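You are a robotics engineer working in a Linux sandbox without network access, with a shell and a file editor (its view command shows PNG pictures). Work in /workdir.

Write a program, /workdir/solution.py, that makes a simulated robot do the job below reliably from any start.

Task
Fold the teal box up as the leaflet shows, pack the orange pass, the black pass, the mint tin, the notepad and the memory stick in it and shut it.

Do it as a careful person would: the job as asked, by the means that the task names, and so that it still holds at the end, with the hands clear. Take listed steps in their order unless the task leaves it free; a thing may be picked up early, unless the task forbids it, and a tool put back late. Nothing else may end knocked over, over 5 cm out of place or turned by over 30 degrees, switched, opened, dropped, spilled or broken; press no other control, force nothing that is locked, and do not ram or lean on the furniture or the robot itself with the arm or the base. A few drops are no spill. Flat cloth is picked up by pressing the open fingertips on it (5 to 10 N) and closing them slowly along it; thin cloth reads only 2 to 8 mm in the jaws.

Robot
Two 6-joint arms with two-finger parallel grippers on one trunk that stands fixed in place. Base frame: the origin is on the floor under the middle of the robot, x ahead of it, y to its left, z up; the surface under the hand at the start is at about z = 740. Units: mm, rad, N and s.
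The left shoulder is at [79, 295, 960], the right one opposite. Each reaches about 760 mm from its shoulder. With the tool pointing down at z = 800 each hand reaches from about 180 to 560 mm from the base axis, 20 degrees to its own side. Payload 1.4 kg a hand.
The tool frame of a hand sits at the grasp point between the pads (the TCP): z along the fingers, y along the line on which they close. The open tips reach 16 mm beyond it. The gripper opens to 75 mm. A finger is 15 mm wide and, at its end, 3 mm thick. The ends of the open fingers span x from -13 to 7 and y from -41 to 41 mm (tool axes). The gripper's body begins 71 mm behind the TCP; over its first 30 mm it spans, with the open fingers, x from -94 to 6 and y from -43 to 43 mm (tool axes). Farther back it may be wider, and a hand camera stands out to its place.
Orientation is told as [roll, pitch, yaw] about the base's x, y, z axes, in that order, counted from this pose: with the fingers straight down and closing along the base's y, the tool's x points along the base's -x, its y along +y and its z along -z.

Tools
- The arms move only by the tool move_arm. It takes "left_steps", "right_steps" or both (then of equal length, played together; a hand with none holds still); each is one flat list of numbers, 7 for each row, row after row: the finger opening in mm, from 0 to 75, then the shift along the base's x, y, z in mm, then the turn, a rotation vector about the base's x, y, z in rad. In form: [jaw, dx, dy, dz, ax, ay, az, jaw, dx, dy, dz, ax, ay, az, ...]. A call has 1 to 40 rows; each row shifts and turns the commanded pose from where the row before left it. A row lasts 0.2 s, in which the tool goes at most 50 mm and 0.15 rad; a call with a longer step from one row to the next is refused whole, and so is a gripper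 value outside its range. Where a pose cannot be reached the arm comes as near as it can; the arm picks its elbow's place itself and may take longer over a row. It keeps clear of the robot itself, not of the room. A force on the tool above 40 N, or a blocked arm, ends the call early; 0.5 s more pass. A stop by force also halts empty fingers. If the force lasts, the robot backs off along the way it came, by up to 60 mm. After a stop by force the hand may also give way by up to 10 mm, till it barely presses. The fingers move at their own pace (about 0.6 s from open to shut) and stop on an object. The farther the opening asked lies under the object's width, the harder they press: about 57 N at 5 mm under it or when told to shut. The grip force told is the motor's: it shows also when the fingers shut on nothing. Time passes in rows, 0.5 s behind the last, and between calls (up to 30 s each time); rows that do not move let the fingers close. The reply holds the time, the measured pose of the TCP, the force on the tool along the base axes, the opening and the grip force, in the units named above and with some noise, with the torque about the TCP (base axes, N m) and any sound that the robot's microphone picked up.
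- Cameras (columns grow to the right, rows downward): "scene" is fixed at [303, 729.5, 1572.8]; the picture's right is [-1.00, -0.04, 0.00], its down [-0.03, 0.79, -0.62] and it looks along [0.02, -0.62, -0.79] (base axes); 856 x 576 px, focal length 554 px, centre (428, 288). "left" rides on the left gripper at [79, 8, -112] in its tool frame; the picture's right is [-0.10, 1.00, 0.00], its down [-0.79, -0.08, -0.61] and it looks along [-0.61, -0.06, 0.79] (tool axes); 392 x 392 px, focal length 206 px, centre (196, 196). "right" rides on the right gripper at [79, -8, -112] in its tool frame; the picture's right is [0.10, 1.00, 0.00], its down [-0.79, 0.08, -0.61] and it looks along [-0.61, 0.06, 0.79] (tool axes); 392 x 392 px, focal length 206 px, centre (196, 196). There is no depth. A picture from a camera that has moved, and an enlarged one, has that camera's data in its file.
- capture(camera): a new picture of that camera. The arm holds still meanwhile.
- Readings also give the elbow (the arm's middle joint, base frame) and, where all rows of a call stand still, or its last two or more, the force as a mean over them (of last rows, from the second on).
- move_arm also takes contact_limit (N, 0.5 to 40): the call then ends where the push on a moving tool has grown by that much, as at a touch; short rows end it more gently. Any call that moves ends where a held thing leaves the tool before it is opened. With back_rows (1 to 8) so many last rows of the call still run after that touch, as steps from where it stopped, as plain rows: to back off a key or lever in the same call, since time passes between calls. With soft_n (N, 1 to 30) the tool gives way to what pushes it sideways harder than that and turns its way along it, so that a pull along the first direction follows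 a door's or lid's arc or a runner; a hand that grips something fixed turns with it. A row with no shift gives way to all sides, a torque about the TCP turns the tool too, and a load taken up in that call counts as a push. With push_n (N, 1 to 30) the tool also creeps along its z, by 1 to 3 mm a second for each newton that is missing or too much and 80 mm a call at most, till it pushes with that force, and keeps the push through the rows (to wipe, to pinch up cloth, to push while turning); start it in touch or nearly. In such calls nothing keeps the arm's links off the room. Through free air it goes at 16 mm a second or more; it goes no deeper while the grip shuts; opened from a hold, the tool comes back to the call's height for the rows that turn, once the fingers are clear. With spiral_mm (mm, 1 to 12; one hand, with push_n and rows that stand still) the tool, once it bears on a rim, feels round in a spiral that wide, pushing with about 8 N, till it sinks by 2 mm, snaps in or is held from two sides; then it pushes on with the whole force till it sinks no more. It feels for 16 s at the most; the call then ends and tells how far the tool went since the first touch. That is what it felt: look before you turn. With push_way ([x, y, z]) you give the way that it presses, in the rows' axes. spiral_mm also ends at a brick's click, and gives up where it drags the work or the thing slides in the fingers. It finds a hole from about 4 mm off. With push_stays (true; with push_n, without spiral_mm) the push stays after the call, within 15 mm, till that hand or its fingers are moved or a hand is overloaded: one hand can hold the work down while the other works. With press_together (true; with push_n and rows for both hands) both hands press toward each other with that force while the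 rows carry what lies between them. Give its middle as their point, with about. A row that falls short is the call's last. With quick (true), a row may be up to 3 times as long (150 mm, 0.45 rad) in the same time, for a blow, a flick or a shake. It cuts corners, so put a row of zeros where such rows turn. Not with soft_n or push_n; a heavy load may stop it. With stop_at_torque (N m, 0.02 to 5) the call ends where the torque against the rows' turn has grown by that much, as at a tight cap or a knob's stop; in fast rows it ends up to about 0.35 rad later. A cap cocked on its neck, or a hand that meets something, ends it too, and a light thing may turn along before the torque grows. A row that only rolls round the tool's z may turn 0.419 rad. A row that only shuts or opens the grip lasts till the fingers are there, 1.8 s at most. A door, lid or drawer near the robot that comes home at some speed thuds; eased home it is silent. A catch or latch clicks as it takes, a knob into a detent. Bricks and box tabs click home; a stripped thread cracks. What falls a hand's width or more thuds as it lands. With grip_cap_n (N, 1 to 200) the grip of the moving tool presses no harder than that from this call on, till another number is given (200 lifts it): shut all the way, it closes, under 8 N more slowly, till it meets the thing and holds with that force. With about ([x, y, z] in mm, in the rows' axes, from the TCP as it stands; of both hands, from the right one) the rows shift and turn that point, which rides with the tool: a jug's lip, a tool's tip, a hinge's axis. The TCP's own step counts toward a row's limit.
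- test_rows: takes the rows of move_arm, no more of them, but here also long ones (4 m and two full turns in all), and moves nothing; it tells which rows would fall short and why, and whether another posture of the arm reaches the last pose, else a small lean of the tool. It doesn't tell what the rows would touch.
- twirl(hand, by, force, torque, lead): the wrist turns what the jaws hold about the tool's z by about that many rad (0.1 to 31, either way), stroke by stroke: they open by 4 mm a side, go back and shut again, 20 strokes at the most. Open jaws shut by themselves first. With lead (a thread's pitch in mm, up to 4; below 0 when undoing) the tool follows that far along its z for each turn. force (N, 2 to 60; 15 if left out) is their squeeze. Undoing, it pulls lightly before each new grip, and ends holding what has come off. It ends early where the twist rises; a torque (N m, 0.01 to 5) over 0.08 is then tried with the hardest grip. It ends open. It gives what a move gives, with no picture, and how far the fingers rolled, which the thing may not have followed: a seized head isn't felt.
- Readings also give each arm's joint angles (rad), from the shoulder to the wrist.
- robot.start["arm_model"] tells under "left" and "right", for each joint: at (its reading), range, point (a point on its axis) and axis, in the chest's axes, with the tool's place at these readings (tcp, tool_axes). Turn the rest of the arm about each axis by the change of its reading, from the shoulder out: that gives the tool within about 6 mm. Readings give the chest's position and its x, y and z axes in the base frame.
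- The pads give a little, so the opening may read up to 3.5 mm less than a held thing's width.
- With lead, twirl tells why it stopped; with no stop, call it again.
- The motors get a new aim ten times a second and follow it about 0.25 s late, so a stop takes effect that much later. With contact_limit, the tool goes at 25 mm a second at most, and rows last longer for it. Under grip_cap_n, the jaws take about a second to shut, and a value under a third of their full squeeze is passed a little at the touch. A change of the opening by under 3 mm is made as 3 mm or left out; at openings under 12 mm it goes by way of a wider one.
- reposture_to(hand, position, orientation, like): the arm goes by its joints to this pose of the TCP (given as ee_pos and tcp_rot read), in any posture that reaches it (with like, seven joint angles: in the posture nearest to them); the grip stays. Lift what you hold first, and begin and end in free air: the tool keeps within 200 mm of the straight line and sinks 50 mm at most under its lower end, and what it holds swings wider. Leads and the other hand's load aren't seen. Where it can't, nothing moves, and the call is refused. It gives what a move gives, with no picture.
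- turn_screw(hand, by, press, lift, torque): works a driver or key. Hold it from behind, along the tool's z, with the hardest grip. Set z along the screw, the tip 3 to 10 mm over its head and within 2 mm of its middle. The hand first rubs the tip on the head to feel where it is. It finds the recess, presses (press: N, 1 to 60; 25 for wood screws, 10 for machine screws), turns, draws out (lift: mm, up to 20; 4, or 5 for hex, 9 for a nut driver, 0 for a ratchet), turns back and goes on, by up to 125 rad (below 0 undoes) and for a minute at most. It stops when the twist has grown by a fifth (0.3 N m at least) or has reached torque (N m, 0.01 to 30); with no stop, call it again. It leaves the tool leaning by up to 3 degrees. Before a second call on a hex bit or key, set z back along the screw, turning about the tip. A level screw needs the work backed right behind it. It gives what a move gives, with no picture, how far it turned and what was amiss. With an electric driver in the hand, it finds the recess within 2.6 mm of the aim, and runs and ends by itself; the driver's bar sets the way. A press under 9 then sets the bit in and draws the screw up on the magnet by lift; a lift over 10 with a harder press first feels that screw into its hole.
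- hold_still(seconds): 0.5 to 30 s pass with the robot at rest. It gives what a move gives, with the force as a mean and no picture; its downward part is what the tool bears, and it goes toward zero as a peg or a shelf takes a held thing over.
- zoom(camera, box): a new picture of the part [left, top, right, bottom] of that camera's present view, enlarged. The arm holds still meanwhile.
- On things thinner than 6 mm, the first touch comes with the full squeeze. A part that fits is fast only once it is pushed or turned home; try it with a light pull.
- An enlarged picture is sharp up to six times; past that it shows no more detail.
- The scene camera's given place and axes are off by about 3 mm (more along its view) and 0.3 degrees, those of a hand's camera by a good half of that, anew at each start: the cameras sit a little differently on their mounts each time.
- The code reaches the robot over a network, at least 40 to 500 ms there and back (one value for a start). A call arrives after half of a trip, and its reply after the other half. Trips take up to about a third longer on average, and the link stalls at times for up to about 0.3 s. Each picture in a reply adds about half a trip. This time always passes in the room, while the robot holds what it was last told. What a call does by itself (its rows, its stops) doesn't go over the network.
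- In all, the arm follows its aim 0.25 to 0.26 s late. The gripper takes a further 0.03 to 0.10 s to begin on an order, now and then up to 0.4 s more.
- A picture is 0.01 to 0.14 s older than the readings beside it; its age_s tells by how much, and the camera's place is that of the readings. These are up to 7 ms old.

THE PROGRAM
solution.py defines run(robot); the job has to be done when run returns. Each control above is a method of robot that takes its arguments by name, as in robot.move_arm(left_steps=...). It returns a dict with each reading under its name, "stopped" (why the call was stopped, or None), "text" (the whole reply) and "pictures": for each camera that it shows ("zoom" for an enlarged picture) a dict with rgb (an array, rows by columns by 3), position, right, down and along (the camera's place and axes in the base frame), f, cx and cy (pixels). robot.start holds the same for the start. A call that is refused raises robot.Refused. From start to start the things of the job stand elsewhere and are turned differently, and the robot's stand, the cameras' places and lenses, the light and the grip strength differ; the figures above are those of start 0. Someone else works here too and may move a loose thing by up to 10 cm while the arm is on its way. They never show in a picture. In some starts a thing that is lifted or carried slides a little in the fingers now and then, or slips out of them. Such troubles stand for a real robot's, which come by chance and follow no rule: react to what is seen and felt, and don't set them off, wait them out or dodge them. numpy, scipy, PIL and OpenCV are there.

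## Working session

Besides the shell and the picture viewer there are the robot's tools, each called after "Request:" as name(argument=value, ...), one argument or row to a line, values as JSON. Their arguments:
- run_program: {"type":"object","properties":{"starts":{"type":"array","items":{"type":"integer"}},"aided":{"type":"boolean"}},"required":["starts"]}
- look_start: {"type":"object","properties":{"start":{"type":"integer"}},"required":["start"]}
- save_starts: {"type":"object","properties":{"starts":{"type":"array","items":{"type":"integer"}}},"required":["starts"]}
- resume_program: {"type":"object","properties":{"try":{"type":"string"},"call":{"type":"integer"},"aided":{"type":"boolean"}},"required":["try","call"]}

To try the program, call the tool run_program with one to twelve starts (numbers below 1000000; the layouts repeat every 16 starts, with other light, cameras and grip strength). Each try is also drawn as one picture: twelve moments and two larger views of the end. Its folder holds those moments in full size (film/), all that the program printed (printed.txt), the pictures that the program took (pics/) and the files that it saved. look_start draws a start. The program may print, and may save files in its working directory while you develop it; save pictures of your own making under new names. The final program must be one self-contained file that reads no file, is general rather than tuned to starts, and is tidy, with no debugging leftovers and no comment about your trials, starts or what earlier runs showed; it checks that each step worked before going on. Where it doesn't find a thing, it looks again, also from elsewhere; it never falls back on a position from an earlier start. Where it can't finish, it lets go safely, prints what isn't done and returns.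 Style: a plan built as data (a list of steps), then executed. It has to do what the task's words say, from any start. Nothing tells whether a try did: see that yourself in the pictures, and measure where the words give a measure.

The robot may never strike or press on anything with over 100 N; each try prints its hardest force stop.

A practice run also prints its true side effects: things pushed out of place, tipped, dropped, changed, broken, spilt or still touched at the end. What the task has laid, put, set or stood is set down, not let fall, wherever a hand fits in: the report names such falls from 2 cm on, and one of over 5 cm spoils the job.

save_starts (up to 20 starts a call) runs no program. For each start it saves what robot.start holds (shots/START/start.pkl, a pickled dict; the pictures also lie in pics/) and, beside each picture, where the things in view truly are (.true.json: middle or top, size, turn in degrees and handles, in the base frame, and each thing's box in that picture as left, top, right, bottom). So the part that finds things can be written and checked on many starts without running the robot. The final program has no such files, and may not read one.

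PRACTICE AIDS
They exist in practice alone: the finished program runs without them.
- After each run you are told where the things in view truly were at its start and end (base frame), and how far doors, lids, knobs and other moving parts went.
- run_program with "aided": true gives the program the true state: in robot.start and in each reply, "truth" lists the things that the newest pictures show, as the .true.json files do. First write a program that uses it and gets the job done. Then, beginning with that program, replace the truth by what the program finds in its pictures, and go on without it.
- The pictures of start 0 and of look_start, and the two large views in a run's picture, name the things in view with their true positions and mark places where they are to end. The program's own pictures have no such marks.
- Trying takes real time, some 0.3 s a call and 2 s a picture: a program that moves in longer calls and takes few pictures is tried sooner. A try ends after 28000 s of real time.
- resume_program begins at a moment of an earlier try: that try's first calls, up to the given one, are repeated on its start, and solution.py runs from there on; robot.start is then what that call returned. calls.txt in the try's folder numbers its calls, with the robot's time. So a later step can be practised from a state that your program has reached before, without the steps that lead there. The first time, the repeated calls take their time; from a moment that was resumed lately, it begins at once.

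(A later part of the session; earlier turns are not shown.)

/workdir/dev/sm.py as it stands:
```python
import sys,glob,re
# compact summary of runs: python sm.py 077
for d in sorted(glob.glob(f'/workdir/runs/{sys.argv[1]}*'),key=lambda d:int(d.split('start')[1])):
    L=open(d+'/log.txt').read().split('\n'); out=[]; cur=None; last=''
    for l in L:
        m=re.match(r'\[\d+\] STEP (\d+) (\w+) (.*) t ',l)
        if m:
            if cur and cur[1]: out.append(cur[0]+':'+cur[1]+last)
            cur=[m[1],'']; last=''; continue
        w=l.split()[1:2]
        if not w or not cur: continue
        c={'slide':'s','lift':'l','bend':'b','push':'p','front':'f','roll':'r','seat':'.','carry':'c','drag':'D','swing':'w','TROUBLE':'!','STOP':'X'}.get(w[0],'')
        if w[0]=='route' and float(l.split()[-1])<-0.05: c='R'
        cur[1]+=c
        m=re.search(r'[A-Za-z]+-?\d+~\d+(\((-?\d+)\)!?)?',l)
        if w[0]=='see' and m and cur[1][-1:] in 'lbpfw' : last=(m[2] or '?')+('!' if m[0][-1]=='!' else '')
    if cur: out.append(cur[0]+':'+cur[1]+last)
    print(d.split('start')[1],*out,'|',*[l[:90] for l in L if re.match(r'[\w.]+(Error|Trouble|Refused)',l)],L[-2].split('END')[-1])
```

```bash
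cd /workdir/dev; python sm.py 077; cat harness.py exp.py res.py calls.py
```

```text
2 4:c 5:sll59 6:p-44 7:slllll54 8:p-43 9:sp-23 10:p95 11:csp-22 12:p99 13:sllllllllllll52 14:f45 15:r. 16:lllb93 17:sllllllb93 18:lllb82! 19:s 20:c 21:c 22:c 23:c 24:c 30:w? |  cpu 89 clock 1693.0
3 1:c!c!c!c! 4:c 5:lll58 6:p-39 7:sllll58 8:p-44 9:sp-22 10:p94 11:sp-26 12:p99 13:slll56 14:f43 15:r... 16:llb93 17:slllb91 18:lllb83 19:s 20:c 21:c!cc 22:c! | solmod.Trouble: the mint tin doesn't stay as it should  cpu 70 clock None
4 1:c!c!c!c 3:c 5:cssslll58 6:p-41 7:sslllll59 8:p-45 9:p-27 10:p93 11:cssp-26 12:p102 13:lllll54 14:f41 15:rrrr | solmod.Trouble: the front wall doesn't stay as it should  cpu 63 clock None
6 1:DD 2:c 4:Dc 5:slllll59 6:p-25 7:sslll59 8:p-45 9:p-22 10:p92 11:ssp-17 12:p101 13:ssllllllllX!lll5 | solmod.Trouble: the wall top doesn't stay as it should  cpu 63 clock None
9 5:slll59 6:p-22 7:sllX!35 8:p-44 9:p-25 10:p96 11:sp-19 12:p100 13:sllllllllllll1 | solmod.Trouble: the wall top doesn't stay as it should  cpu 54 clock None
10 1:c 5:lllll57 6:p-40 7:csslll55 8:p-43 9:sp-21 10:p100 11:sp-22 12:p92 13:sllllllllllll0 | solmod.Trouble: the wall top doesn't stay as it should  cpu 56 clock None
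13 5:ssslll50 6:sp-42 7:sllll59 8:p-42 9:cssp-21 10:p94 11:sp-22 12:p102 13:sllllll62 14:f41 15:srr.....rr | solmod.Trouble: the front wall doesn't stay as it should  cpu 69 clock None
14 1:c!c!c!c! 3:c 5:ssll54 6:p-43 7:ccsslll52 8:p-44 9:p-26 10:p94 11:ssp-34 12:sp96 13:llllllllllll0 | solmod.Trouble: the wall top doesn't stay as it should  cpu 70 clock None

import pickle, os, sys, time, traceback
np.set_printoptions(precision=1, suppress=True, linewidth=220)
SHORT={'left side':'Ls','right side':'Rs','left front ear':'Lf','right front ear':'Rf','left back ear':'Lb','right back ear':'Rb','front wall':'F','wall top':'T','inner wall':'I','back wall':'B','lid':'Lid','left lid wing':'Lw','right lid wing':'Rw','lid flap':'Fl'}
class Spy:
    """dev wrapper: counts calls, logs"""
    def __init__(self, robot, n=0):
        self.r=robot; self.n=n; self.start=robot.start; self.Refused=robot.Refused; self.truth=robot.start.get('truth'); self.log=[]
    def __getattr__(self, name):
        def call(**kw):
            self.n+=1
            r=getattr(self.r,name)(**kw)
            self.truth=r.get('truth',self.truth)
            self.log.append((self.n,name,kw,{k:v for k,v in r.items() if k!='pictures'}))
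            for k,p in r.get('pictures',{}).items():
                self.last=p
            return r
        return call
    def __getstate__(self): return {}
    def __setstate__(self,s): pass
SPY=None
LOG=None
def say(*a):
    print(f'[{SPY.n}]',*a,file=LOG,flush=True)
def tstate():
    if not SPY.truth: return ''
    T={t['name']:t for t in SPY.truth}; b=T.get('teal box')
    return (f"box {b['centre']} y{b['yaw']:.0f} t{b['tilt']} " if b else '')+' '.join(f"{s}{T['teal box '+n]['now']:.0f}" for n,s in SHORT.items() if 'teal box '+n in T)
import types
def _mod():
    m=types.ModuleType('solmod'); sys.modules['solmod']=m
    for n,c in list(globals().items()):
        if isinstance(c,type) and c.__module__ in ('<run_path>','solution','solmod','__main__'): c.__module__='solmod'; setattr(m,n,c)
def checkpoint(name,state):
    pickle.dump((SPY.n,state),open(f'ck_{name}.pkl','wb')); say('CHECKPOINT',name)
def begin(robot,resume=None):
    global SPY,LOG
    LOG=open('log.txt','w'); _mod()
    SPY=Spy(robot)
    if resume:
        SPY.n,state=pickle.load(open('/workdir/runs/'+resume,'rb'))
        return state
def true_box(truth,box):
    T={t['name']:t for t in truth}
    ang={n:T['teal box '+n]['now'] for n in NAMES if 'teal box '+n in T}
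    box=box.folded(ang)
    if 'teal box lid' in T and 'teal box back wall' not in T:
        box=box.folded({'back wall':np.degrees(np.arcsin(np.clip((T['teal box lid']['pivot'][2]-741.5)/52.8,-1,1)))})
    local=Box(np.eye(4),box.angles)
    A=[local.creases[n][:2,3] for n in ang]; B=[T['teal box '+n]['pivot'][:2] for n in ang]
    if 'teal box' in T: A.append((0,0)); B.append(T['teal box']['centre'][:2])
    A,B=np.array(A),np.array(B); frame=box.frame
    if len(A)>2:
        a,b=A-A.mean(0),B-B.mean(0)
        yaw=np.arctan2((a[:,0]*b[:,1]-a[:,1]*b[:,0]).sum(),(a*b).sum())
        frame=flat_pose(*(B.mean(0)-rot((0,0,yaw))[:2,:2]@A.mean(0)),yaw)
    return Box(frame,box.angles),ang
def run(robot):
    t=time.process_time()
    try:
        main(robot)
    except Exception:
        LOG.write(''.join(traceback.format_exc().splitlines(True)[-9:])); print('EXC')
    finally:
        say('END cpu',round(time.process_time()-t),'clock',SPY.log[-1][3].get('clock') if SPY.log else 0)
        pickle.dump(SPY.log,open('calls.pkl','wb')); pickle.dump(VIEWS,open('views.pkl','wb')); LOG.close()
VIEWS=[]
def keep(hands,camera,view):
    picture=dict(SPY.last); picture['rgb']=cv2.imencode('.jpg',np.asarray(picture['rgb'])[...,:3],[cv2.IMWRITE_JPEG_QUALITY,98,cv2.IMWRITE_JPEG_SAMPLING_FACTOR,cv2.IMWRITE_JPEG_SAMPLING_FACTOR_444])[1]
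    VIEWS.append(dict(n=SPY.n,camera=camera,picture=picture,pose=view.pose,truth=SPY.truth,frame=hands.room.box.frame,angles=hands.room.box.angles,things=dict(hands.room.things),
                      arms=[balls(a,a.now(),a.width)[0] for a in hands.arm.values()],tips={h:put(a.now(),TIP) for h,a in hands.arm.items()}))
def xyyaw(f): return np.r_[f[:2,3],np.degrees(yaw_of(f))]
WORLD=[np.eye(4)]
def world(box): WORLD[0]=box.frame@inv(true_box(SPY.truth,box)[0].frame) if SPY.truth else np.eye(4)
def tangle(name):
    T={t['name']:t for t in SPY.truth or []}
    return T.get('teal box '+name,{}).get('now')
def lstate():
    T={t['name']:t for t in SPY.truth or []}; b=T.get('teal box'); l=T.get('teal box lid')
    return (f"{b['centre'][:2]} t{b['tilt']} " if b else '')+' '.join(f"{SHORT[n]}{T['teal box '+n]['now']:.0f}" for n in ('back wall','lid','left lid wing','right lid wing','lid flap','wall top') if 'teal box '+n in T)
def ints(a): return ','.join(str(int(round(x))) for x in a)
def saw(box,views,ranges,cov,corrections,sought,seen):
    out=[' see',''.join(v.camera[0] for v in views),f'{seen.sum()}/{sought.sum()}',ints(xyyaw(box.frame))]
    ang={}
    if SPY.truth:
        tb,ang=true_box([t for v in VIEWS[-len(views):] for t in v['truth']],box)
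        out.append('e'+ints(gap(WORLD[0]@tb.frame,box.frame)[[0,1,5]]*(1,1,57)))
    out+=[v.camera[0]+ints(put(c,v.pivot)-v.pivot) for v,c in zip(views,corrections) if v.camera!='scene']
    groups=[tuple(np.atleast_1d(k)) for k in ranges]
    for g in groups+[g for g in [(n,) for n in NAMES[1:] if n not in FRONT[1:]]+[FRONT[1:]] if g not in groups]:
        w=np.r_[0,0,np.isin(NAMES,g)]; a=sum(box.angles[n] for n in g); t=sum(ang[n] for n in g) if all(n in ang for n in g) else None
        if g in groups or t is not None and abs(t-a)>5: out.append(f"{SHORT[g[0]]}{a:.0f}~{np.sqrt(w@cov@w):.0f}"+(f"({t:.0f})" if t is not None else '')+('!' if t is not None and abs(t-a)>8 else ''))
    say(*out)
def spotted(name,view,s,frame):
    T={t['name']:t for t in SPY.truth or []}.get(name)
    if frame is not None and s>.5: say('  spot',name[:3],view.camera[0],round(s,2),ints(xyyaw(frame)),'e'+ints((inv(WORLD[0])@frame)[:2,3]-T['centre'][:2])+f" z{T['centre'][2]:.0f}" if T else '')
STOP=[None]
def stage(job,plan):
    k=len(PLAN)-len(plan); pickle.dump((SPY.n,(job,plan,WORLD[0])),open(f'ck_{k}.pkl','wb'))
    say('STEP',k,type(plan[0]).__name__,plan[0].name,'t',round(job.body.reply['clock']),'cpu',round(time.process_time()))
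    return k==STOP[0]

RESUME=None; STOP[0]=None
def main(robot):
    if RESUME:
        job,_,WORLD[0]=begin(robot,f"{RESUME[0]}/ck_{RESUME[1]}.pkl"); job.body.robot=SPY; plan=copy.deepcopy(PLAN)[RESUME[1]:]
    else:
        begin(robot); job=Job(SPY); plan=copy.deepcopy(PLAN); job.eyes.survey()
    execute(job,plan)
import sys,re,os,glob
# python res.py [RUN K] [stop=K]
a=[x for x in sys.argv[1:] if '=' not in x]; stop=[x[5:] for x in sys.argv[1:] if '=' in x]
s=open('/workdir/dev/exp.py').read()
s=re.sub(r'RESUME=.*',f"RESUME={(a[0],int(a[1])) if a else None}; STOP[0]={stop[0] if stop else None}",s,count=1)
open('/workdir/dev/exp.py','w').write(s); os.system('sh /workdir/dev/build.sh')
if a: os.system(f"grep 'STEP {a[1]} ' /workdir/runs/{a[0]}/log.txt")
import sys,pickle,glob,numpy as np
from geo import *
np.set_printoptions(precision=1,suppress=True,linewidth=200)
d=glob.glob(f'/workdir/runs/{sys.argv[1]}*')[0]
a,b=(int(sys.argv[2]),int(sys.argv[3])) if len(sys.argv)>3 else (0,9999)
for n,name,kw,r in pickle.load(open(d+'/calls.pkl','rb')):
    if not a<=n<=b or name in('capture','zoom'): continue
    s=f"{n} t{r.get('clock')}"
    for h in HANDS:
        if h+'_steps' in kw:
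            R=np.array(kw[h+'_steps']).reshape(-1,7)
            s+=f" {h[0].upper()}x{len(R)} d{R[:,1:4].sum(0)} ->{np.array(r[h+'_ee_pos'])} F{np.array(r[h+'_contact_force'])} w{r[h+'_grip_width']} q{np.round(np.degrees(r[h+'_joint angles']))[Chain.USED].astype(int)}"
    extra=[l for l in r['text'].split('\n') if not l.startswith(('left_','right_','clock','chest')) and 'joints allow' not in l]
    print(s,*extra)
```

```bash
cd /workdir/dev; for s in 2 9 10; do echo == $s; sed -n '/STEP 13 /,/STEP 14 /p' ../runs/077_start$s/log.txt | cut -c1-170 | head -24; done; for s in 3 4 13; do echo == $s; sed -n '/STEP 13 /,/STEP 14 /p' ../runs/077_start$s/log.txt | cut -c1-170 | head -20; done
```

```text
== 2
[322] STEP 13 Fold wall top t 670 cpu 49
[322]  settle [0.96, 0.51, 0.41] r(90, 20, -13) [335. -90.  10.]
[322]  slide 1.0 l(60, 200, 0, 0, 0) r(0, -45, 0, 0, 0)
[334]  see lrs 215/263 340,-91,12 e1,-1,0 l1,0,-1 r0,0,0
[334]  settle [0.96, 0.85, 0.82] r(90, 20, -13) 
[338]  see rs 250/300 340,-90,12 e1,0,0 r0,0,-1
[345]   lift 71 67.3 60.4 G 0.1
[349]  see rs 242/295 340,-83,12 e0,0,0 r0,0,0 T3~3(0)
[349]  settle [0.93] r(90, 20, -13) 
[358]   lift 71 68.4 61.2 G 0.1
[362]  see rs 241/297 340,-77,12 e0,0,0 r0,0,0 T4~3(0)
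[362]  settle [0.94] r(90, 20, -13) 
[370]   lift 71 68.4 61.2 G 0.0
[374]  see rs 244/323 339,-71,12 e0,0,0 r0,0,0 T4~3(0)
[374]  settle [0.94] r(90, 20, -13) 
[382]   lift 71 68.4 60.4 G 0.0
[386]  see rs 242/326 339,-66,12 e0,0,0 r0,0,0 T4~3(1)
[386]  settle [0.95] r(90, 20, -13) 
[395]   lift 71 67.3 61.6 G 7.3
[399]  see rs 238/297 339,-64,12 e0,0,0 r0,0,0 T6~3(4)
[399]  settle [0.94] r(90, 20, -13) 
[407]   lift 71 68.4 61.9 G 0.1
[411]  see rs 236/298 339,-57,12 e0,0,0 r0,0,0 T6~3(4)
[411]  settle [0.94] r(90, 20, -13) 
== 9
[281] STEP 13 Fold wall top t 580 cpu 44
[281]  settle [-1.0, 0.85, 0.83] [395. -60.   0.]
[281]  slide 1.0 l(0, 200, 0, 0, 0) r(0, -45, 0, 0, 0)
[291]  see lrs 342/389 391,-61,-1 e0,-1,0 l2,1,-1 r0,-1,0
[291]  settle [0.87, 0.85, 0.84] r(90, 12, -13) 
[295]  see rs 235/256 392,-61,-1 e1,-1,0 r0,-1,-1
[303]   lift 71 67.0 60.1 G 0.0
[307]  see rs 233/258 393,-51,-1 e1,-1,0 r0,-1,0 T5~2(1)
[307]  settle [0.91] r(90, 12, -13) 
[315]   lift 71 67.7 60.4 G 0.0
[319]  see rs 236/259 394,-45,-2 e1,-1,0 r0,-1,-1 T5~2(1)
[319]  settle [0.91] r(90, 12, -13) 
[327]   lift 71 68.0 61.1 G 0.0
[331]  see rs 236/260 394,-40,-2 e1,-1,0 r0,-1,0 T5~2(1)
[331]  settle [0.91] r(90, 12, -13) 
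[340]   lift 71 68.6 61.4 G 0.0
[344]  see rs 237/260 395,-35,-2 e1,-1,0 r0,-1,0 T5~2(1)
[344]  settle [0.93] r(90, 12, -13) 
[353]   lift 71 68.0 61.1 G 0.2
[357]  see rs 233/257 395,-27,-2 e1,-1,0 r0,-1,0 T5~2(1)
[357]  settle [0.94] r(90, 12, -26) 
[366]   lift 71 68.3 61.4 G 0.0
[370]  see rs 259/288 396,-20,-2 e1,-1,0 r0,-1,0 T5~2(1)
[370]  settle [0.92] r(90, 12, -13) 
== 10
[339] STEP 13 Fold wall top t 674 cpu 47
[339]  settle [0.9, 0.85, 0.24] l(-90, -20, 13) [375. 150. 180.]
[339]  slide 1.0 r(-60, 200, 135, 0, 0) l(-55, -45, 90, 0, 0)
[350]  see lrs 247/276 382,152,178 e0,0,0 l0,0,1 r1,-2,-1
[350]  settle [0.91, 0.85, 0.65] l(-90, -20, 13) 
[354]  see ls 238/265 384,151,178 e1,-1,0 l1,0,-1
[362]   lift 71 67.5 60.1 G 0.0
[366]  see ls 246/264 386,143,178 e1,-1,0 l1,0,0 T4~3(0)
[366]  settle [1.0] l(-90, -12, 13) 
[375]   lift 71 68.2 60.5 G 0.1
[379]  see ls 232/256 387,136,178 e1,-1,0 l1,0,0 T4~3(0)
[379]  settle [1.0] l(-90, -12, 13) 
[388]   lift 71 68.2 60.5 G 0.0
[392]  see ls 235/256 388,127,178 e1,-1,0 l1,0,0 T4~3(0)
[392]  settle [1.0] l(-90, -12, 13) 
[401]   lift 71 66.9 59.6 G 0.0
[405]  see ls 238/256 389,120,178 e1,-1,0 l1,0,0 T4~3(0)
[405]  settle [1.0] l(-90, -12, 13) 
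[414]   lift 71 67.1 60.1 G 0.1
[418]  see ls 241/258 389,112,178 e1,-1,0 l1,1,0 T5~3(0)
[418]  settle [1.0] l(-90, -12, 13) 
[427]   lift 71 68.2 60.5 G 0.0
[431]  see ls 230/258 390,104,178 e2,-1,0 l1,0,-1 T5~4(0)
[431]  settle [1.0] l(-90, -12, 13) 
== 3
[344] STEP 13 Fold wall top t 646 cpu 42
[344]  settle [0.96, 0.85, 0.46] r(90, 12, -13) [ 355. -180.    0.]
[344]  slide 1.0 l(0, 200, 0, 0, 0) r(-55, -45, 0, 0, 0)
[356]  see lrs 337/367 365,-176,3 e1,0,0 l2,0,-2 r0,0,0
[356]  settle [0.93, 0.84, 0.73] r(90, 12, -13) 
[360]  see rs 263/295 364,-175,3 e0,0,0 r0,0,-1
[367]   lift 71 68.4 62.5 G 7.8
[371]  see rs 271/298 365,-172,3 e0,0,0 r0,0,-1 T7~3(5)
[371]  settle [0.95] r(90, 20, -13) 
[379]   lift 71 67.3 61.9 G 8.5
[383]  see rs 277/302 366,-169,3 e0,0,0 r0,0,-1 T10~3(9)
[383]  settle [0.96] r(90, 12, -13) 
[396]   lift 70 67.9 64.8 62.8 56.2 47.0 18.0 14.0 G 0.2
[400]  see rs 255/300 368,-165,4 e0,0,0 r0,-1,0 T57~1(56)
[400] STEP 14 RaiseFront front wall t 742 cpu 46
== 4
[435] STEP 13 Fold wall top t 804 cpu 53
[435]  settle [0.97, 0.85, 0.76] r(90, 12, -13) 
[439]  see rs 259/333 396,-70,3 e0,0,0 r-1,0,-1
[447]   lift 71 67.9 61.9 G 4.6
[451]  see rs 260/333 396,-64,3 e0,0,0 r-1,0,-1 T5~3(2)
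[451]  settle [0.95] r(90, 20, -13) 
[459]   lift 71 67.2 61.9 G 4.6
[463]  see rs 267/333 396,-60,3 e0,0,0 r-1,0,-1 T7~3(5)
[463]  settle [0.96] r(90, 20, -13) 
[470]   lift 71 67.2 61.4 G 4.8
[474]  see rs 264/331 397,-57,3 e0,0,0 r-1,0,-1 T9~3(8)
[474]  settle [0.96] r(90, 20, -13) 
[486]   lift 70 68.9 66.5 65.0 62.6 57.6 51.8 G 6.2
[490]  see rs 261/301 396,-54,3 e0,0,0 r0,0,0 T19~3(18)
[490]  settle [0.97] r(90, 20, -13) 
[500]   lift 68 66.7 56.4 46.8 20.6 14.2 G 0.0
[504]  see rs 243/328 396,-51,3 e0,0,0 r-1,0,0 T55~2(54)
[504] STEP 14 RaiseFront front wall t 922 cpu 57
== 13
[343] STEP 13 Fold wall top t 676 cpu 55
[343]  settle [0.96, 0.72, 0.5] r(90, 20, -13) [335. -90.  10.]
[343]  slide 1.0 l(0, 200, 0, 0, 0) r(0, -45, 0, 0, 0)
[352]  see lrs 264/332 342,-89,12 e2,0,0 l0,0,-1 r2,0,-1
[352]  settle [0.97, 0.54, 0.55] r(90, 12, -13) 
[356]  see rs 242/338 341,-89,11 e0,0,0 r0,0,-1
[363]   lift 71 67.0 61.6 G 5.9
[367]  see rs 242/339 340,-87,11 e0,0,0 r1,0,-1 T6~3(3)
[367]  settle [0.96] r(90, 20, -13) 
[375]   lift 71 68.0 61.6 G 3.5
[379]  see rs 241/340 340,-84,11 e0,0,0 r0,0,-1 T7~3(5)
[379]  settle [0.96] r(90, 20, -13) 
[387]   lift 71 68.4 62.6 G 1.6
[391]  see rs 249/341 339,-81,11 e0,0,0 r0,0,-1 T9~3(6)
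[391]  settle [0.96] r(90, 20, -13) 
[401]   lift 70 68.4 60.1 59.0 58.0 52.6 G 8.1
[405]  see rs 242/337 339,-77,11 e0,0,0 r0,0,-1 T13~3(11)
[405]  settle [0.96] r(90, 20, -13) 
[415]   lift 70 66.6 58.0 50.0 49.0 43.6 G 6.8
[419]  see rs 239/339 338,-73,12 e0,0,0 r0,0,-1 T26~2(26)
```

```bash
cd /workdir/dev; cat box.py; cat moves.py
```

```text
# ---------------------------------------------------------------- the box

def _mirrored(half):
    return half + [(x, -y) for x, y in half[::-1]]


_SIDE = _mirrored([(0, 88.3), (52.5, 88.3)])
_EAR = [(0, 23.8), (59.4, 23.8), (59.4, -14), (39.2, -23.8), (0, -23.8)]
_WING = [(0, 80), (10, 77.7), (19.5, 71.7), (27, 62.7), (36, 47.2), (44.2, 32.2), (44.2, -61.5), (0, -78.5)]
_flip = lambda outline: [(x, -y) for x, y in outline[::-1]]
# Each panel: its parent, the middle of its crease and its heading in the parent's axes, and its outline in its own
# axes (x away from the crease, z toward the inside of the box).
PANELS = {
    "floor": (None, (0, 0), 0, _mirrored([(-106.6, 91.6), (106.6, 91.6)])),
    "left side": ("floor", (-106.6, 0), 180, _SIDE),
    "right side": ("floor", (106.6, 0), 0, _SIDE),
    "left front ear": ("left side", (26.7, 88.3), 90, _EAR),
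    "right front ear": ("right side", (26.7, -88.3), -90, _flip(_EAR)),
    "left back ear": ("left side", (26.7, -88.3), -90, _flip(_EAR)),
    "right back ear": ("right side", (26.7, 88.3), 90, _EAR),
    "front wall": ("floor", (0, -91.6), -90, _mirrored([(0, 108), (53.4, 108)])),
    "wall top": ("front wall", (53.4, 0), 0, _mirrored([(0, 103.5), (6.7, 103.5)])),
    "inner wall": ("wall top", (6.7, 0), 0, _mirrored([(0, 103.5), (50.3, 100.3)])),
    "back wall": ("floor", (0, 91.7), 90, _mirrored([(0, 108), (52.8, 108)])),
    "lid": ("back wall", (52.8, 0), 0, _mirrored([(0, 102), (173.2, 102)])),
    "left lid wing": ("lid", (86.7, 102), 90, _WING),
    "right lid wing": ("lid", (86.7, -102), -90, _flip(_WING)),
    "lid flap": ("lid", (173.2, 0), 0, _mirrored([(0, 97.3), (43.8, 85.2)])),
}
NAMES = list(PANELS)
BOUNDS = np.array([[[*np.min(p[3], 0), -CARD / 2], [*np.max(p[3], 0), CARD / 2]] for p in PANELS.values()])
LENGTH = dict(zip(NAMES, BOUNDS[:, 1, 0]))
CORNERS = np.array([np.resize([(x, y, z) for x, y in panel[3] for z in (-1, 1)], (16, 3)) for panel in PANELS.values()])
HOME = flat_pose(0, 0, 0)
FRONT = ("front wall", "wall top", "inner wall")
LATCHED = dict.fromkeys(("front wall", "left side", "right side", "left front ear", "right front ear"), 89.5) | {"wall top": 80, "inner wall": 100}


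class Box:
    """Where the box stands, and how far each crease is folded (degrees)."""

    def __init__(self, frame, angles=None):
        self.frame = frame
        self.angles = dict.fromkeys(NAMES, 0.0) | (angles or {})
        self.creases, self.poses = {}, {}
        for name, (parent, (x, y), heading, _) in PANELS.items():
            base = self.poses[parent] if parent else frame @ pose((0, 0, CARD / 2))
            self.creases[name] = base @ pose((x, y, 0), rot((0, 0, np.radians(heading))))
            self.poses[name] = self.creases[name] @ pose(r=rot((0, -np.radians(self.angles[name]), 0)))
        self.stack = np.array(list(self.poses.values()))
        self.known = {}

    def folded(self, angles):
        angles = self.angles | angles
        key = tuple(angles.values())
            self.known[key] = Box(self.frame, angles)

    @property
    def latched(self):
        return self.angles["wall top"] + self.angles["inner wall"] > 175

    def local(self, points):
        """Each point in each panel's axes."""
        r = self.stack[:, :3, :3]
        return (points @ np.hstack(r)).reshape(*points.shape[:-1], -1, 3) - np.einsum("pj,pjk->pk", self.stack[:, :3, 3], r)

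    def corners(self):
        return CORNERS @ np.swapaxes(self.stack[:, :3, :3], 1, 2) + self.stack[:, None, :3, 3]

    def distances(self, points):
        """From each point to each panel."""
        beyond = np.maximum(np.abs(self.local(points) - BOUNDS.mean(1)) - np.ptp(BOUNDS, axis=1) / 2, 0)
        return np.sqrt(np.einsum("...k,...k", beyond, beyond))


def rest_after(peak):
    """The angle to which a crease springs back."""
    return np.interp(peak, (14, 130, 150, 170), (0, 69.5, 84, 92))


def moment(box, name, angle):
    """What it takes (N mm) to hold a crease at an angle."""
    low, high = BOUNDS[NAMES.index(name), :, 1]
    return 0.023 * (high - low) * (angle - max(box.angles[name], rest_after(angle)))


def sprung(box, loaded):
    """The box after a load is gone."""
    return box.folded({name: max(box.angles[name], rest_after(angle)) for name, angle in loaded.angles.items()})


# ---------------------------------------------------------------- choosing and making moves

PARK = {"left": pose((260, 470, 990), tool(0)), "right": pose((260, -470, 990), tool(0))}
OTHER = dict(zip(HANDS, HANDS[::-1]))
# back, aside and up
DETOURS = [(0, 0, 0), (0, 0, 50), (40, 0, 100), (0, 90, 40), (40, 90, 110), (60, 0, 170), (50, 180, 90), (80, 120, 190)]


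class Trouble(Exception):
    """A step can't go on as planned."""


class Stroke:
    """One way for a hand to do something, as named lists of points. How tells it from the others of its kind."""

    def __init__(self, jaw, touched, dislike, how, **parts):
        self.jaw, self.touched, self.dislike, self.how, self.parts = jaw, touched, dislike, how, parts
        self.points = sum(parts.values(), [])

    def placed(self, hand, move):
        """The stroke as one hand makes it, moved from where it was planned."""
        stroke = copy.copy(self)
        vars(stroke).update({part: [point.placed(move) for point in points] for part, points in self.parts.items()}, hand=hand, move=move)
        return stroke


class Ways:
    """The strokes of one kind for which the box leaves room."""

    def __init__(self, strokes, hands=HANDS):
        points = [point for stroke in strokes for point in stroke.points]
        poses, pushes = np.array([point.pose for point in points]), np.array([point.push for point in points])
        jaws = np.array([point.jaw or stroke.jaw for stroke in strokes for point in stroke.points])
        room, kinds = np.zeros(len(points)), {}
        for k, kind in enumerate((point.box, tuple(stroke.touched)) for stroke in strokes for point in stroke.points):
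            kinds.setdefault(kind, []).append(k)
        for kind, numbers in kinds.items():
            for some in np.array_split(numbers, len(numbers) // 100 + 1):
                room[some] = box_room(hand_balls(poses[some], jaws[some]), *kind)
        room = room.reshape(len(strokes), -1).min(1)
        dislikes = np.array([stroke.dislike for stroke in strokes]) - 0.6 * np.minimum(room, 1)
        self.hands, self.touched = hands, list(strokes[0].touched)
        self.strokes = list(itertools.compress(strokes, room > 0))
        self.poses, self.pushes, self.jaws = (a.reshape(len(strokes), -1, *a.shape[1:])[room > 0] for a in (poses, pushes, jaws))
        self.dislikes = (dislikes - dislikes.min())[room > 0]


class Hands:
    """Picks among ways to do a thing the one with the most room, and takes the hands there."""

    def __init__(self, body, room):
        self.body, self.room, self.arm = body, room, body.arm

    def borne(self, poses, pushes):
        """The room between fingers that press down and the table's edge."""
        return np.where(pushes[..., 2] < -7, poses[..., 0, :3] @ TIP + poses[..., 0, 3] - self.room.edge, np.inf) / 15

    def hope(self, ways, move):
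        """About what the best score may be at the most."""
        some = slice(None, None, len(ways.strokes) // 150 + 1)
        poses = move @ ways.poses[some, 1::max(ways.poses.shape[1] // 5, 1)]
        room = np.min([off_stand(hand_balls(poses, 0)).min((1, 2)) / 25, self.borne(move @ ways.poses[some], ways.pushes[some]).min(1)], 0, initial=1)
        reach = np.max([posture(self.arm[hand], poses)[1].min(1) / 0.3 for hand in ways.hands], 0)
        return (np.minimum(room, reach) - ways.dislikes[some]).max(initial=-1)

    def rate(self, hand, ways, move, ignored):
        """The strokes that leave a hand room, the best first: their numbers, that room, their true and their ordered balls."""
        arm, poses = self.arm[hand], move @ ways.poses
        k = np.flatnonzero(posture(arm, poses)[1].min(1) > 0)
        poses, pushes = poses[k], ways.pushes[k] @ move[:3, :3].T
        centres, inside = balls(arm, poses, ways.jaws[k])
        told, told_inside = ordered(arm, poses, pushes, ways.jaws[k])
        room = np.min([self.room.score(centres, inside, ways.touched + ignored), told_inside / 0.1,
                       off_stand(told).min(-1) / 12, self.borne(poses, pushes)], (0, 2), initial=1)
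        order = [i for i in np.argsort(ways.dislikes[k] - room, kind="stable") if room[i] > 0]
        return k[order], room[order], centres[order], told[order]

    def best(self, works, holds, move, ignored=()):
        """The score of the best stroke, or pair of strokes for the two hands, and the strokes."""
        best = (-1.0, [])
        for hand in works.hands:
            rated = list(zip(*self.rate(hand, works, move, list(ignored))))[:24]
            if holds and rated:
                numbers, rooms, others, others_told = self.rate(OTHER[hand], holds, move, list(ignored))
            for k, room, centres, told in rated:
                if room - works.dislikes[k] <= best[0]:
                    break
                if not holds:
                    best = (room - works.dislikes[k], [(works.strokes[k], hand)])
                    continue
                if not len(numbers):
                    break
                dislikes = works.dislikes[k] + holds.dislikes[numbers]
                hopes = np.min([rooms, apart(told[1::2], others_told[:, -1], OUTERMOST).min(0) / 20 - 1], 0, initial=room) - dislikes
                for j in np.argsort(-hopes, kind="stable")[:12]:
                    if hopes[j] <= best[0]:
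                        break
                    between_them = min(apart(centres, others[j, -1]).min() / 40, apart(told, others_told[j, -1]).min() / 20 - 1,
                                       apart(told[0], others_told[j, 0]).min() / 15 - 1)
                    score = min(hopes[j], between_them - dislikes[j])
                    if between_them > 0 and score > best[0]:
                        best = (score, [(works.strokes[k], hand), (holds.strokes[numbers[j]], OTHER[hand])])
        return best[0], [stroke.placed(hand, move) for stroke, hand in best[1]]

    def route(self, hand, start, goal, jaw, other, load=None, ignored=()):
        """The score of the best way from one pose to another, past the other hand's balls, and the way. A load is points of the tool."""
        arm, room = self.arm[hand], self.room
        ends = posture(arm, np.array([start, goal]))[0]
        count = int(max(np.abs(ends[1] - ends[0]).max() / 0.12, np.linalg.norm(gap(start, goal)[:3]) / 30)) + 1
        t = np.linspace(0, 1, count + 1)
        line = pose(arm.errors[6:9]) @ arm.chain.forward(ends[0] + t[:, None] * (ends[1] - ends[0]))[0]
        line[0], line[-1] = start, goal
        best = (-np.inf, None)
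        for k, (back, aside, up) in enumerate(DETOURS):
            path = line.copy()
            path[:, :3, 3] += np.minimum(1.3 * np.sin(np.pi * t), 1)[:, None] * vec(-back, aside * arm.side, up)
            centres, inside = balls(arm, path, jaw)
            scores = [room.score(centres, inside, ignored), box_room(centres, room.box), apart(centres, other)[:, 0] / 25 - 0.8]
            if load is not None:
                scores.append([room.box.distances(put(step, load)).min() / 15 - 0.6 for step in path])
            scores = np.min(scores, 0, initial=1)
            best = max(best, (scores.min() - 0.03 * k, list(path[1:])), key=score_of)
            if scores.min() > min(scores[0], scores[-1]) - 0.1:
                break
        return best

    def arrive(self, goals, jaws=None):
        """Takes the hands to these poses, one after the other, by way of their resting places where that is safer."""
        jaws = {hand: arm.jaw for hand, arm in self.arm.items()} | (jaws or {})
        direct = [(hand, goal) for hand, goal in goals.items()
                  if distance(self.arm[hand].goal, goal) > 2 or jaws[hand] != self.arm[hand].jaw]
        plans = [direct, direct[::-1]] + [[(hand, PARK[hand])] + order for order in (direct, direct[::-1]) for hand, _ in direct]
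        best = (-np.inf, None)
        for plan in plans:
            where, legs = {hand: arm.goal for hand, arm in self.arm.items()}, []
            for hand, goal in plan:
                other = OTHER[hand]
                blocking = balls(self.arm[other], where[other], max(jaws[other], self.arm[other].jaw))[0]
                legs.append((*self.route(hand, where[hand], goal, max(jaws[hand], self.arm[hand].jaw), blocking), hand))
                where[hand] = goal
            best = max(best, (min((leg[0] for leg in legs), default=1) - 0.05 * len(legs), legs), key=score_of)
            if best[0] > 0.5:
                break
        if best[0] < 0.2: say("route", round(best[0], 2))  # DEV
        for _, path, hand in best[1]:
            self.relax(hand, [Point(step, pace=48, jaw=jaws[hand]) for step in path], grip_cap_n=200)

    def together(self, paths, **options):
        stopped = self.body.move(paths, **options)
        if stopped:
            raise Trouble(f"an arm was stopped ({stopped})")

    def follow(self, hand, points, **options):
        self.together({hand: points}, **options)

    def relax(self, hand, points, **options):
        self.arm[hand].trim = np.zeros(6)
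        self.follow(hand, points, **options)

    def lag(self, hand):
        arm = self.arm[hand]
        return put(arm.goal, TIP) - put(arm.now(), TIP)

    def trace(self, hand, point, within=np.inf):
        """Goes to a point, and makes up for what the fingertips fell short along its way."""
        for _ in range(5):
            self.follow(hand, [point])
            short = self.lag(hand) @ point.way
            if np.isfinite(within) and short < within:
                break
            self.arm[hand].trim[:3] += point.way * np.clip(0.8 * short, -5, 8)
            if short < within:
                break
        return short

    def retreat(self):
        """Takes the pushes off, lets go and lifts both hands clear."""
        for hand, arm in sorted(self.arm.items(), key=lambda item: -item[1].push[2]):
            arm.trim, arm.contact = np.zeros(6), TIP
            still = Point(arm.goal, jaw=min(arm.width + 12, 75) if arm.width > 1 else arm.jaw)
            self.body.move({hand: [still] * 4})
            self.body.move({hand: [still.hover(110)]})
        for hand in HANDS:
            self.body.anchor(hand)
```

```bash
cd /workdir/dev; for s in 2 3 4 13; do echo == $s; sed -n '/STEP 14 /,/STEP 16 /p' ../runs/077_start$s/log.txt | cut -c1-190 | head -42; done; for s in 0 10; do echo == 076 $s; sed -n '/STEP 14 /,/STEP 16 /p' ../runs/076_start$s/log.txt | cut -c1-190 | head -22; done
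```

```text
== 2
[495] STEP 14 RaiseFront front wall t 955 cpu 59
[495]  settle [0.85] r(90, 0, -25, 115) l(25, 55, 45, 34, 315) 
[500]  see lrs 361/443 339,-32,14 e0,2,0 l0,2,-1 r1,-6,0
[505]   front 90.2 14.4 9.9 short 0.6 2.3
[510]  see lrs 240/272 342,-35,14 e1,0,0 l0,1,0 r0,-1,1 F41~2(45) T45~2(40)
[510] STEP 15 RollIn front wall t 986 cpu 61
[510]  settle [0.59] r(90,) l(25, 55, 45, 34, 315) 
[515]  see lrs 384/460 342,-35,14 e0,1,0 l0,1,0 r0,-2,1
[518]   roll 29.6 90.5 81.6 69.8 [-4.  3. -4.]
[519]   pinch 8.7 90.0 69.5 110.6 [-4.  3. -8.]
[522] LEFT 2 4
[526]   seat 18 9.5 89.8 80.3 100.1 heard: click, click
[532]  see lrs 163/238 344,-36,14 e1,1,0 l1,1,1 r2,-2,-1
[532] STEP 16 Fold right lid wing t 1023 cpu 62
== 3
[400] STEP 14 RaiseFront front wall t 742 cpu 46
[400]  settle [0.85] r(90, 0, -25, 115) l(25, 55, 45, 34, 315) 
[405]  see lrs 319/376 368,-164,4 e0,2,0 l0,1,-1 r1,-5,0
[409]   front 88.7 13.9 12.0 short 1.4 2.3
[414]  see lrs 229/277 369,-166,4 e0,0,0 l0,0,-1 r0,0,0 F41~2(43) T46~2(44)
[414] STEP 15 RollIn front wall t 772 cpu 48
[414]  settle [0.69] r(90,) l(25, 55, 45, 34, 315) 
[419]  see lrs 367/450 369,-166,4 e0,0,0 l0,0,-1 r0,-2,0
[422]   roll 29.5 90.4 59.1 95.0 [0. 2. 0.]
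[423]   pinch 8.5 90.3 63.9 115.9 [-0.  1. -4.]
[426] LEFT 2 4
[430]   seat 18 9.2 90.3 62.8 116.7 
[431]   seat 24 9.5 89.7 79.1 101.2 
[432]   seat 28 9.4 89.8 80.3 100.1 heard: click, click
[438]  see lrs 203/240 372,-166,5 e2,0,0 l0,0,1 r2,-1,-1
[438] STEP 16 Fold right lid wing t 812 cpu 49
== 4
[504] STEP 14 RaiseFront front wall t 922 cpu 57
[504]  settle [0.85] r(90, 0, -25, 115) l(25, 55, 45, 34, 315) 
[509]  see lrs 311/383 396,-50,3 e0,2,0 l1,0,-1 r-1,-5,0
[513]   front 86.5 26.8 1.8 short 1.2 2.4
[518]  see lrs 233/301 398,-51,4 e1,0,0 l-1,0,-1 r0,0,0 F39~1(41) T46~2(42)
[518] STEP 15 RollIn front wall t 950 cpu 58
[518]  settle [0.71] r(90,) l(25, 55, 45, 34, 315) 
[523]  see lrs 353/454 397,-51,4 e0,0,0 l1,1,-1 r0,-3,1
[526]   roll 30.0 90.5 97.9 49.8 [ 0.  2. -6.]
[527]   pinch 18.5 89.1 87.1 76.5 [  1.  -2. -10.]
[532]  see lrs 269/372 397,-51,4 e0,1,0 l0,0,-1 r-1,-2,1 F39~1(38) T76~1(75)
[532]  settle [0.68] r(90,) l(25, 55, 45, 34, 315) 
[536]   roll 45.1 78.6 24.5 95.6 [  1.   4. -28.]
[537]   pinch 34.1 82.9 9.0 110.9 [  2.  -5. -33.]
[542]  see lrs 349/486 398,-52,4 e1,0,0 l0,0,-1 r0,-2,1 F40~1(40) T81~1(81)
[542]  settle [0.66] r(90,) l(25, 55, 45, 34, 315) 
[546]   roll 48.2 67.5 20.0 100.4 [  3.  11. -34.]
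[547]   pinch 38.4 68.7 22.1 98.4 [  3.   5. -39.]
[552]  see lrs 390/472 398,-51,3 e0,1,0 l0,1,-1 r0,-3,-1 F48~1(50) T99~1(98)
[552]  settle [0.69] r(90,) l(25, 55, 45, 34, 315) 
[556]   roll 50.4 68.5 18.0 102.5 [  2.  11. -32.]
[557]   pinch 40.8 70.1 20.1 100.6 [  3.   4. -37.]
[562]  see lrs 369/449 399,-52,3 e1,1,0 l-1,-1,-1 r0,-1,1 F50~1(50) T90~1(91)
  File "solution.py", line 2205, in run
    main(robot)
    ~~~~^^^^^^^
  File "solution.py", line 2253, in main
    execute(job,plan)
    ~~~~~~~^^^^^^^^^^
  File "solution.py", line 2142, in execute
    raise Trouble(f"the {step.name} doesn't stay as it should")
solmod.Trouble: the front wall doesn't stay as it should
[562] END cpu 63 clock None
== 13
[433] STEP 14 RaiseFront front wall t 827 cpu 62
[433]  settle [0.63] r(90, 0, 0, 115) l(-25, 55, 45, 18, 270) 
[438]  see lrs 283/396 337,-69,12 e0,2,0 l-1,1,1 r2,-6,0
[443]   front 85.0 18.6 10.2 short 0.1 2.5
[448]  see lrs 230/309 338,-71,12 e1,0,0 l0,-1,1 r1,1,0 F37~2(41) T53~3(46)
[448] STEP 15 RollIn front wall t 856 cpu 63
[448]  settle [0.53] r(90,) l(25, 55, 45, 34, 315) [335. -60.   0.]
[448]  slide 1.0 l(0, 200, 0, 0, 0) r(0, -45, 0, 0, 0)
[460]  see lrs 235/314 343,-62,7 e2,0,1 l1,0,-1 r2,1,-1 T53~2(46)
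[460]  settle [0.58] r(90,) l(25, 55, 45, 34, 315) 
[465]  see lrs 357/489 341,-61,6 e0,1,0 l1,1,0 r-1,-2,2
[468]   roll 30.2 89.9 92.4 56.9 [ 0.  4. -5.]
[469]   pinch 18.0 89.4 83.0 82.2 [  0.  -1. -10.]
[474]  see lrs 270/408 342,-62,6 e1,1,0 l0,0,0 r-1,-2,2 F40~1(41) T76~2(74)
[474]  settle [0.58] r(90,) l(25, 55, 45, 34, 315) 
[478]   roll 45.4 81.1 29.6 94.2 [ -0.   2. -26.]
[479] LEFT 8 9
[482]   pinch 8.6 90.0 69.5 110.6 [ 1.  2. -6.]
[486]   seat 18 10.4 89.8 69.6 108.4 
[487]   seat 24 10.4 89.8 69.7 108.3 
[488]   seat 28 10.4 89.8 69.7 108.3 
[489]   seat 31 10.4 89.8 69.8 108.3 
[490]   seat 34 10.4 89.8 69.8 108.3 
[496]  see lrs 242/292 343,-63,6 e0,1,0 l1,1,0 r0,-2,2 F50~1(51) T110~1(110)
[496]  settle [0.56] r(90,) l(25, 55, 45, 34, 315) 
[501]  see lrs 380/477 343,-63,6 e0,0,0 l1,1,0 r0,-2,1
[504]   roll 50.0 79.4 14.5 100.3 [  1.   1. -32.]
[505]   pinch 41.8 82.2 8.2 105.2 [  1.  -8. -37.]
[510]  see lrs 357/460 344,-64,6 e1,1,0 l0,0,0 r0,-2,1 F50~1(51) T94~1(93) Lf83~1(88)
[510]  settle [0.56] r(90,) l(25, 55, 45, 34, 315) 
[515]   roll 51.1 73.8 13.4 107.9 [  0.   7. -30.]
[516]   pinch 40.3 76.1 12.6 109.5 [  1.  -1. -35.]
[521]  see lrs 368/458 345,-65,6 e1,1,0 l0,0,0 r0,-1,1 F51~1(51) T90~1(90) Lf80~1(89)!
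  File "solution.py", line 2205, in run
    main(robot)
    ~~~~^^^^^^^
  File "solution.py", line 2253, in main
    execute(job,plan)
    ~~~~~~~^^^^^^^^^^
  File "solution.py", line 2142, in execute
    raise Trouble(f"the {step.name} doesn't stay as it should")
solmod.Trouble: the front wall doesn't stay as it should
== 076 0
[313] STEP 14 RaiseFront front wall t 665 cpu 45
[313]  settle [0.82] r(90, 0, -25, 115) l(25, 55, 45, 34, 315) 
[318]  see lrs 329/413 343,-104,4 e0,2,0 l1,1,0 r0,-4,0
[323]   front 89.0 4.1 21.4 short 0.7 2.5
[328]  see lrs 269/319 346,-107,5 e0,1,0 l-1,-1,0 r-1,0,1 F42~1(44) T44~2(41)
[328] STEP 15 RollIn front wall t 695 cpu 47
[328]  settle [0.49] r(90,) l(25, 55, 45, 34, 315) [ 335. -120.    0.]
[328]  slide 1.0 l(0, 200, 0, 0, 0) r(0, -45, 0, 0, 0)
[338]  see lrs 281/304 342,-118,3 e1,0,0 l1,0,-1 r0,1,1
[338]  settle [0.58] r(90,) l(25, 55, 45, 34, 315) 
[343]  see lrs 336/456 342,-118,3 e1,0,0 l0,1,0 r-2,-2,2
[346]   roll 33.1 89.8 20.8 122.1 [ 0.  0. -9.]
[347]   pinch 12.2 90.5 47.9 124.7 [ -0.  -1. -10.]
[350] LEFT 3 4
[354]   seat 18 9.4 90.5 60.3 119.0 
[355]   seat 24 9.4 89.7 77.5 102.8 
[356]   seat 28 9.4 89.7 80.4 100.0 heard: click, click
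[362]  see lrs 216/297 342,-118,3 e0,1,0 l-1,0,1 r0,-1,-1
[362] STEP 16 Fold right lid wing t 751 cpu 51
== 076 10
[371] STEP 14 RaiseFront front wall t 790 cpu 57
[371]  settle [0.85] l(-90, 0, 0, 115) r(-25, 55, 135, 34, 225) 
[376]  see lrs 242/313 390,184,177 e-1,-2,0 l0,4,1 r0,-1,-1 Rs91~2(86)
[381]   front 90.0 14.3 11.1 short 1.0 2.4
[386]  see lrs 209/263 391,186,177 e0,-1,0 l0,1,1 r0,0,-1 F45~1(44) T44~3(46)
[386] STEP 15 RollIn front wall t 818 cpu 59
[386]  settle [0.58] l(-90,) r(-25, 55, 135, 34, 225) 
[391]  see lrs 257/358 392,186,176 e0,0,0 l-1,1,0 r1,-1,0
[394]   roll 29.5 90.3 74.1 79.1 [-1. -2. -1.]
[395]   pinch 8.6 90.2 68.7 111.3 [-2. -3. -4.]
[398] LEFT 2 4
[402]   seat 18 9.2 89.9 73.9 106.3 
[403]   seat 24 9.5 90.1 80.0 100.4 heard: click, click
[409]  see lrs 172/211 394,187,176 e0,-1,0 l0,0,-1 r-1,0,0
[409] STEP 16 Fold right lid wing t 856 cpu 61
```

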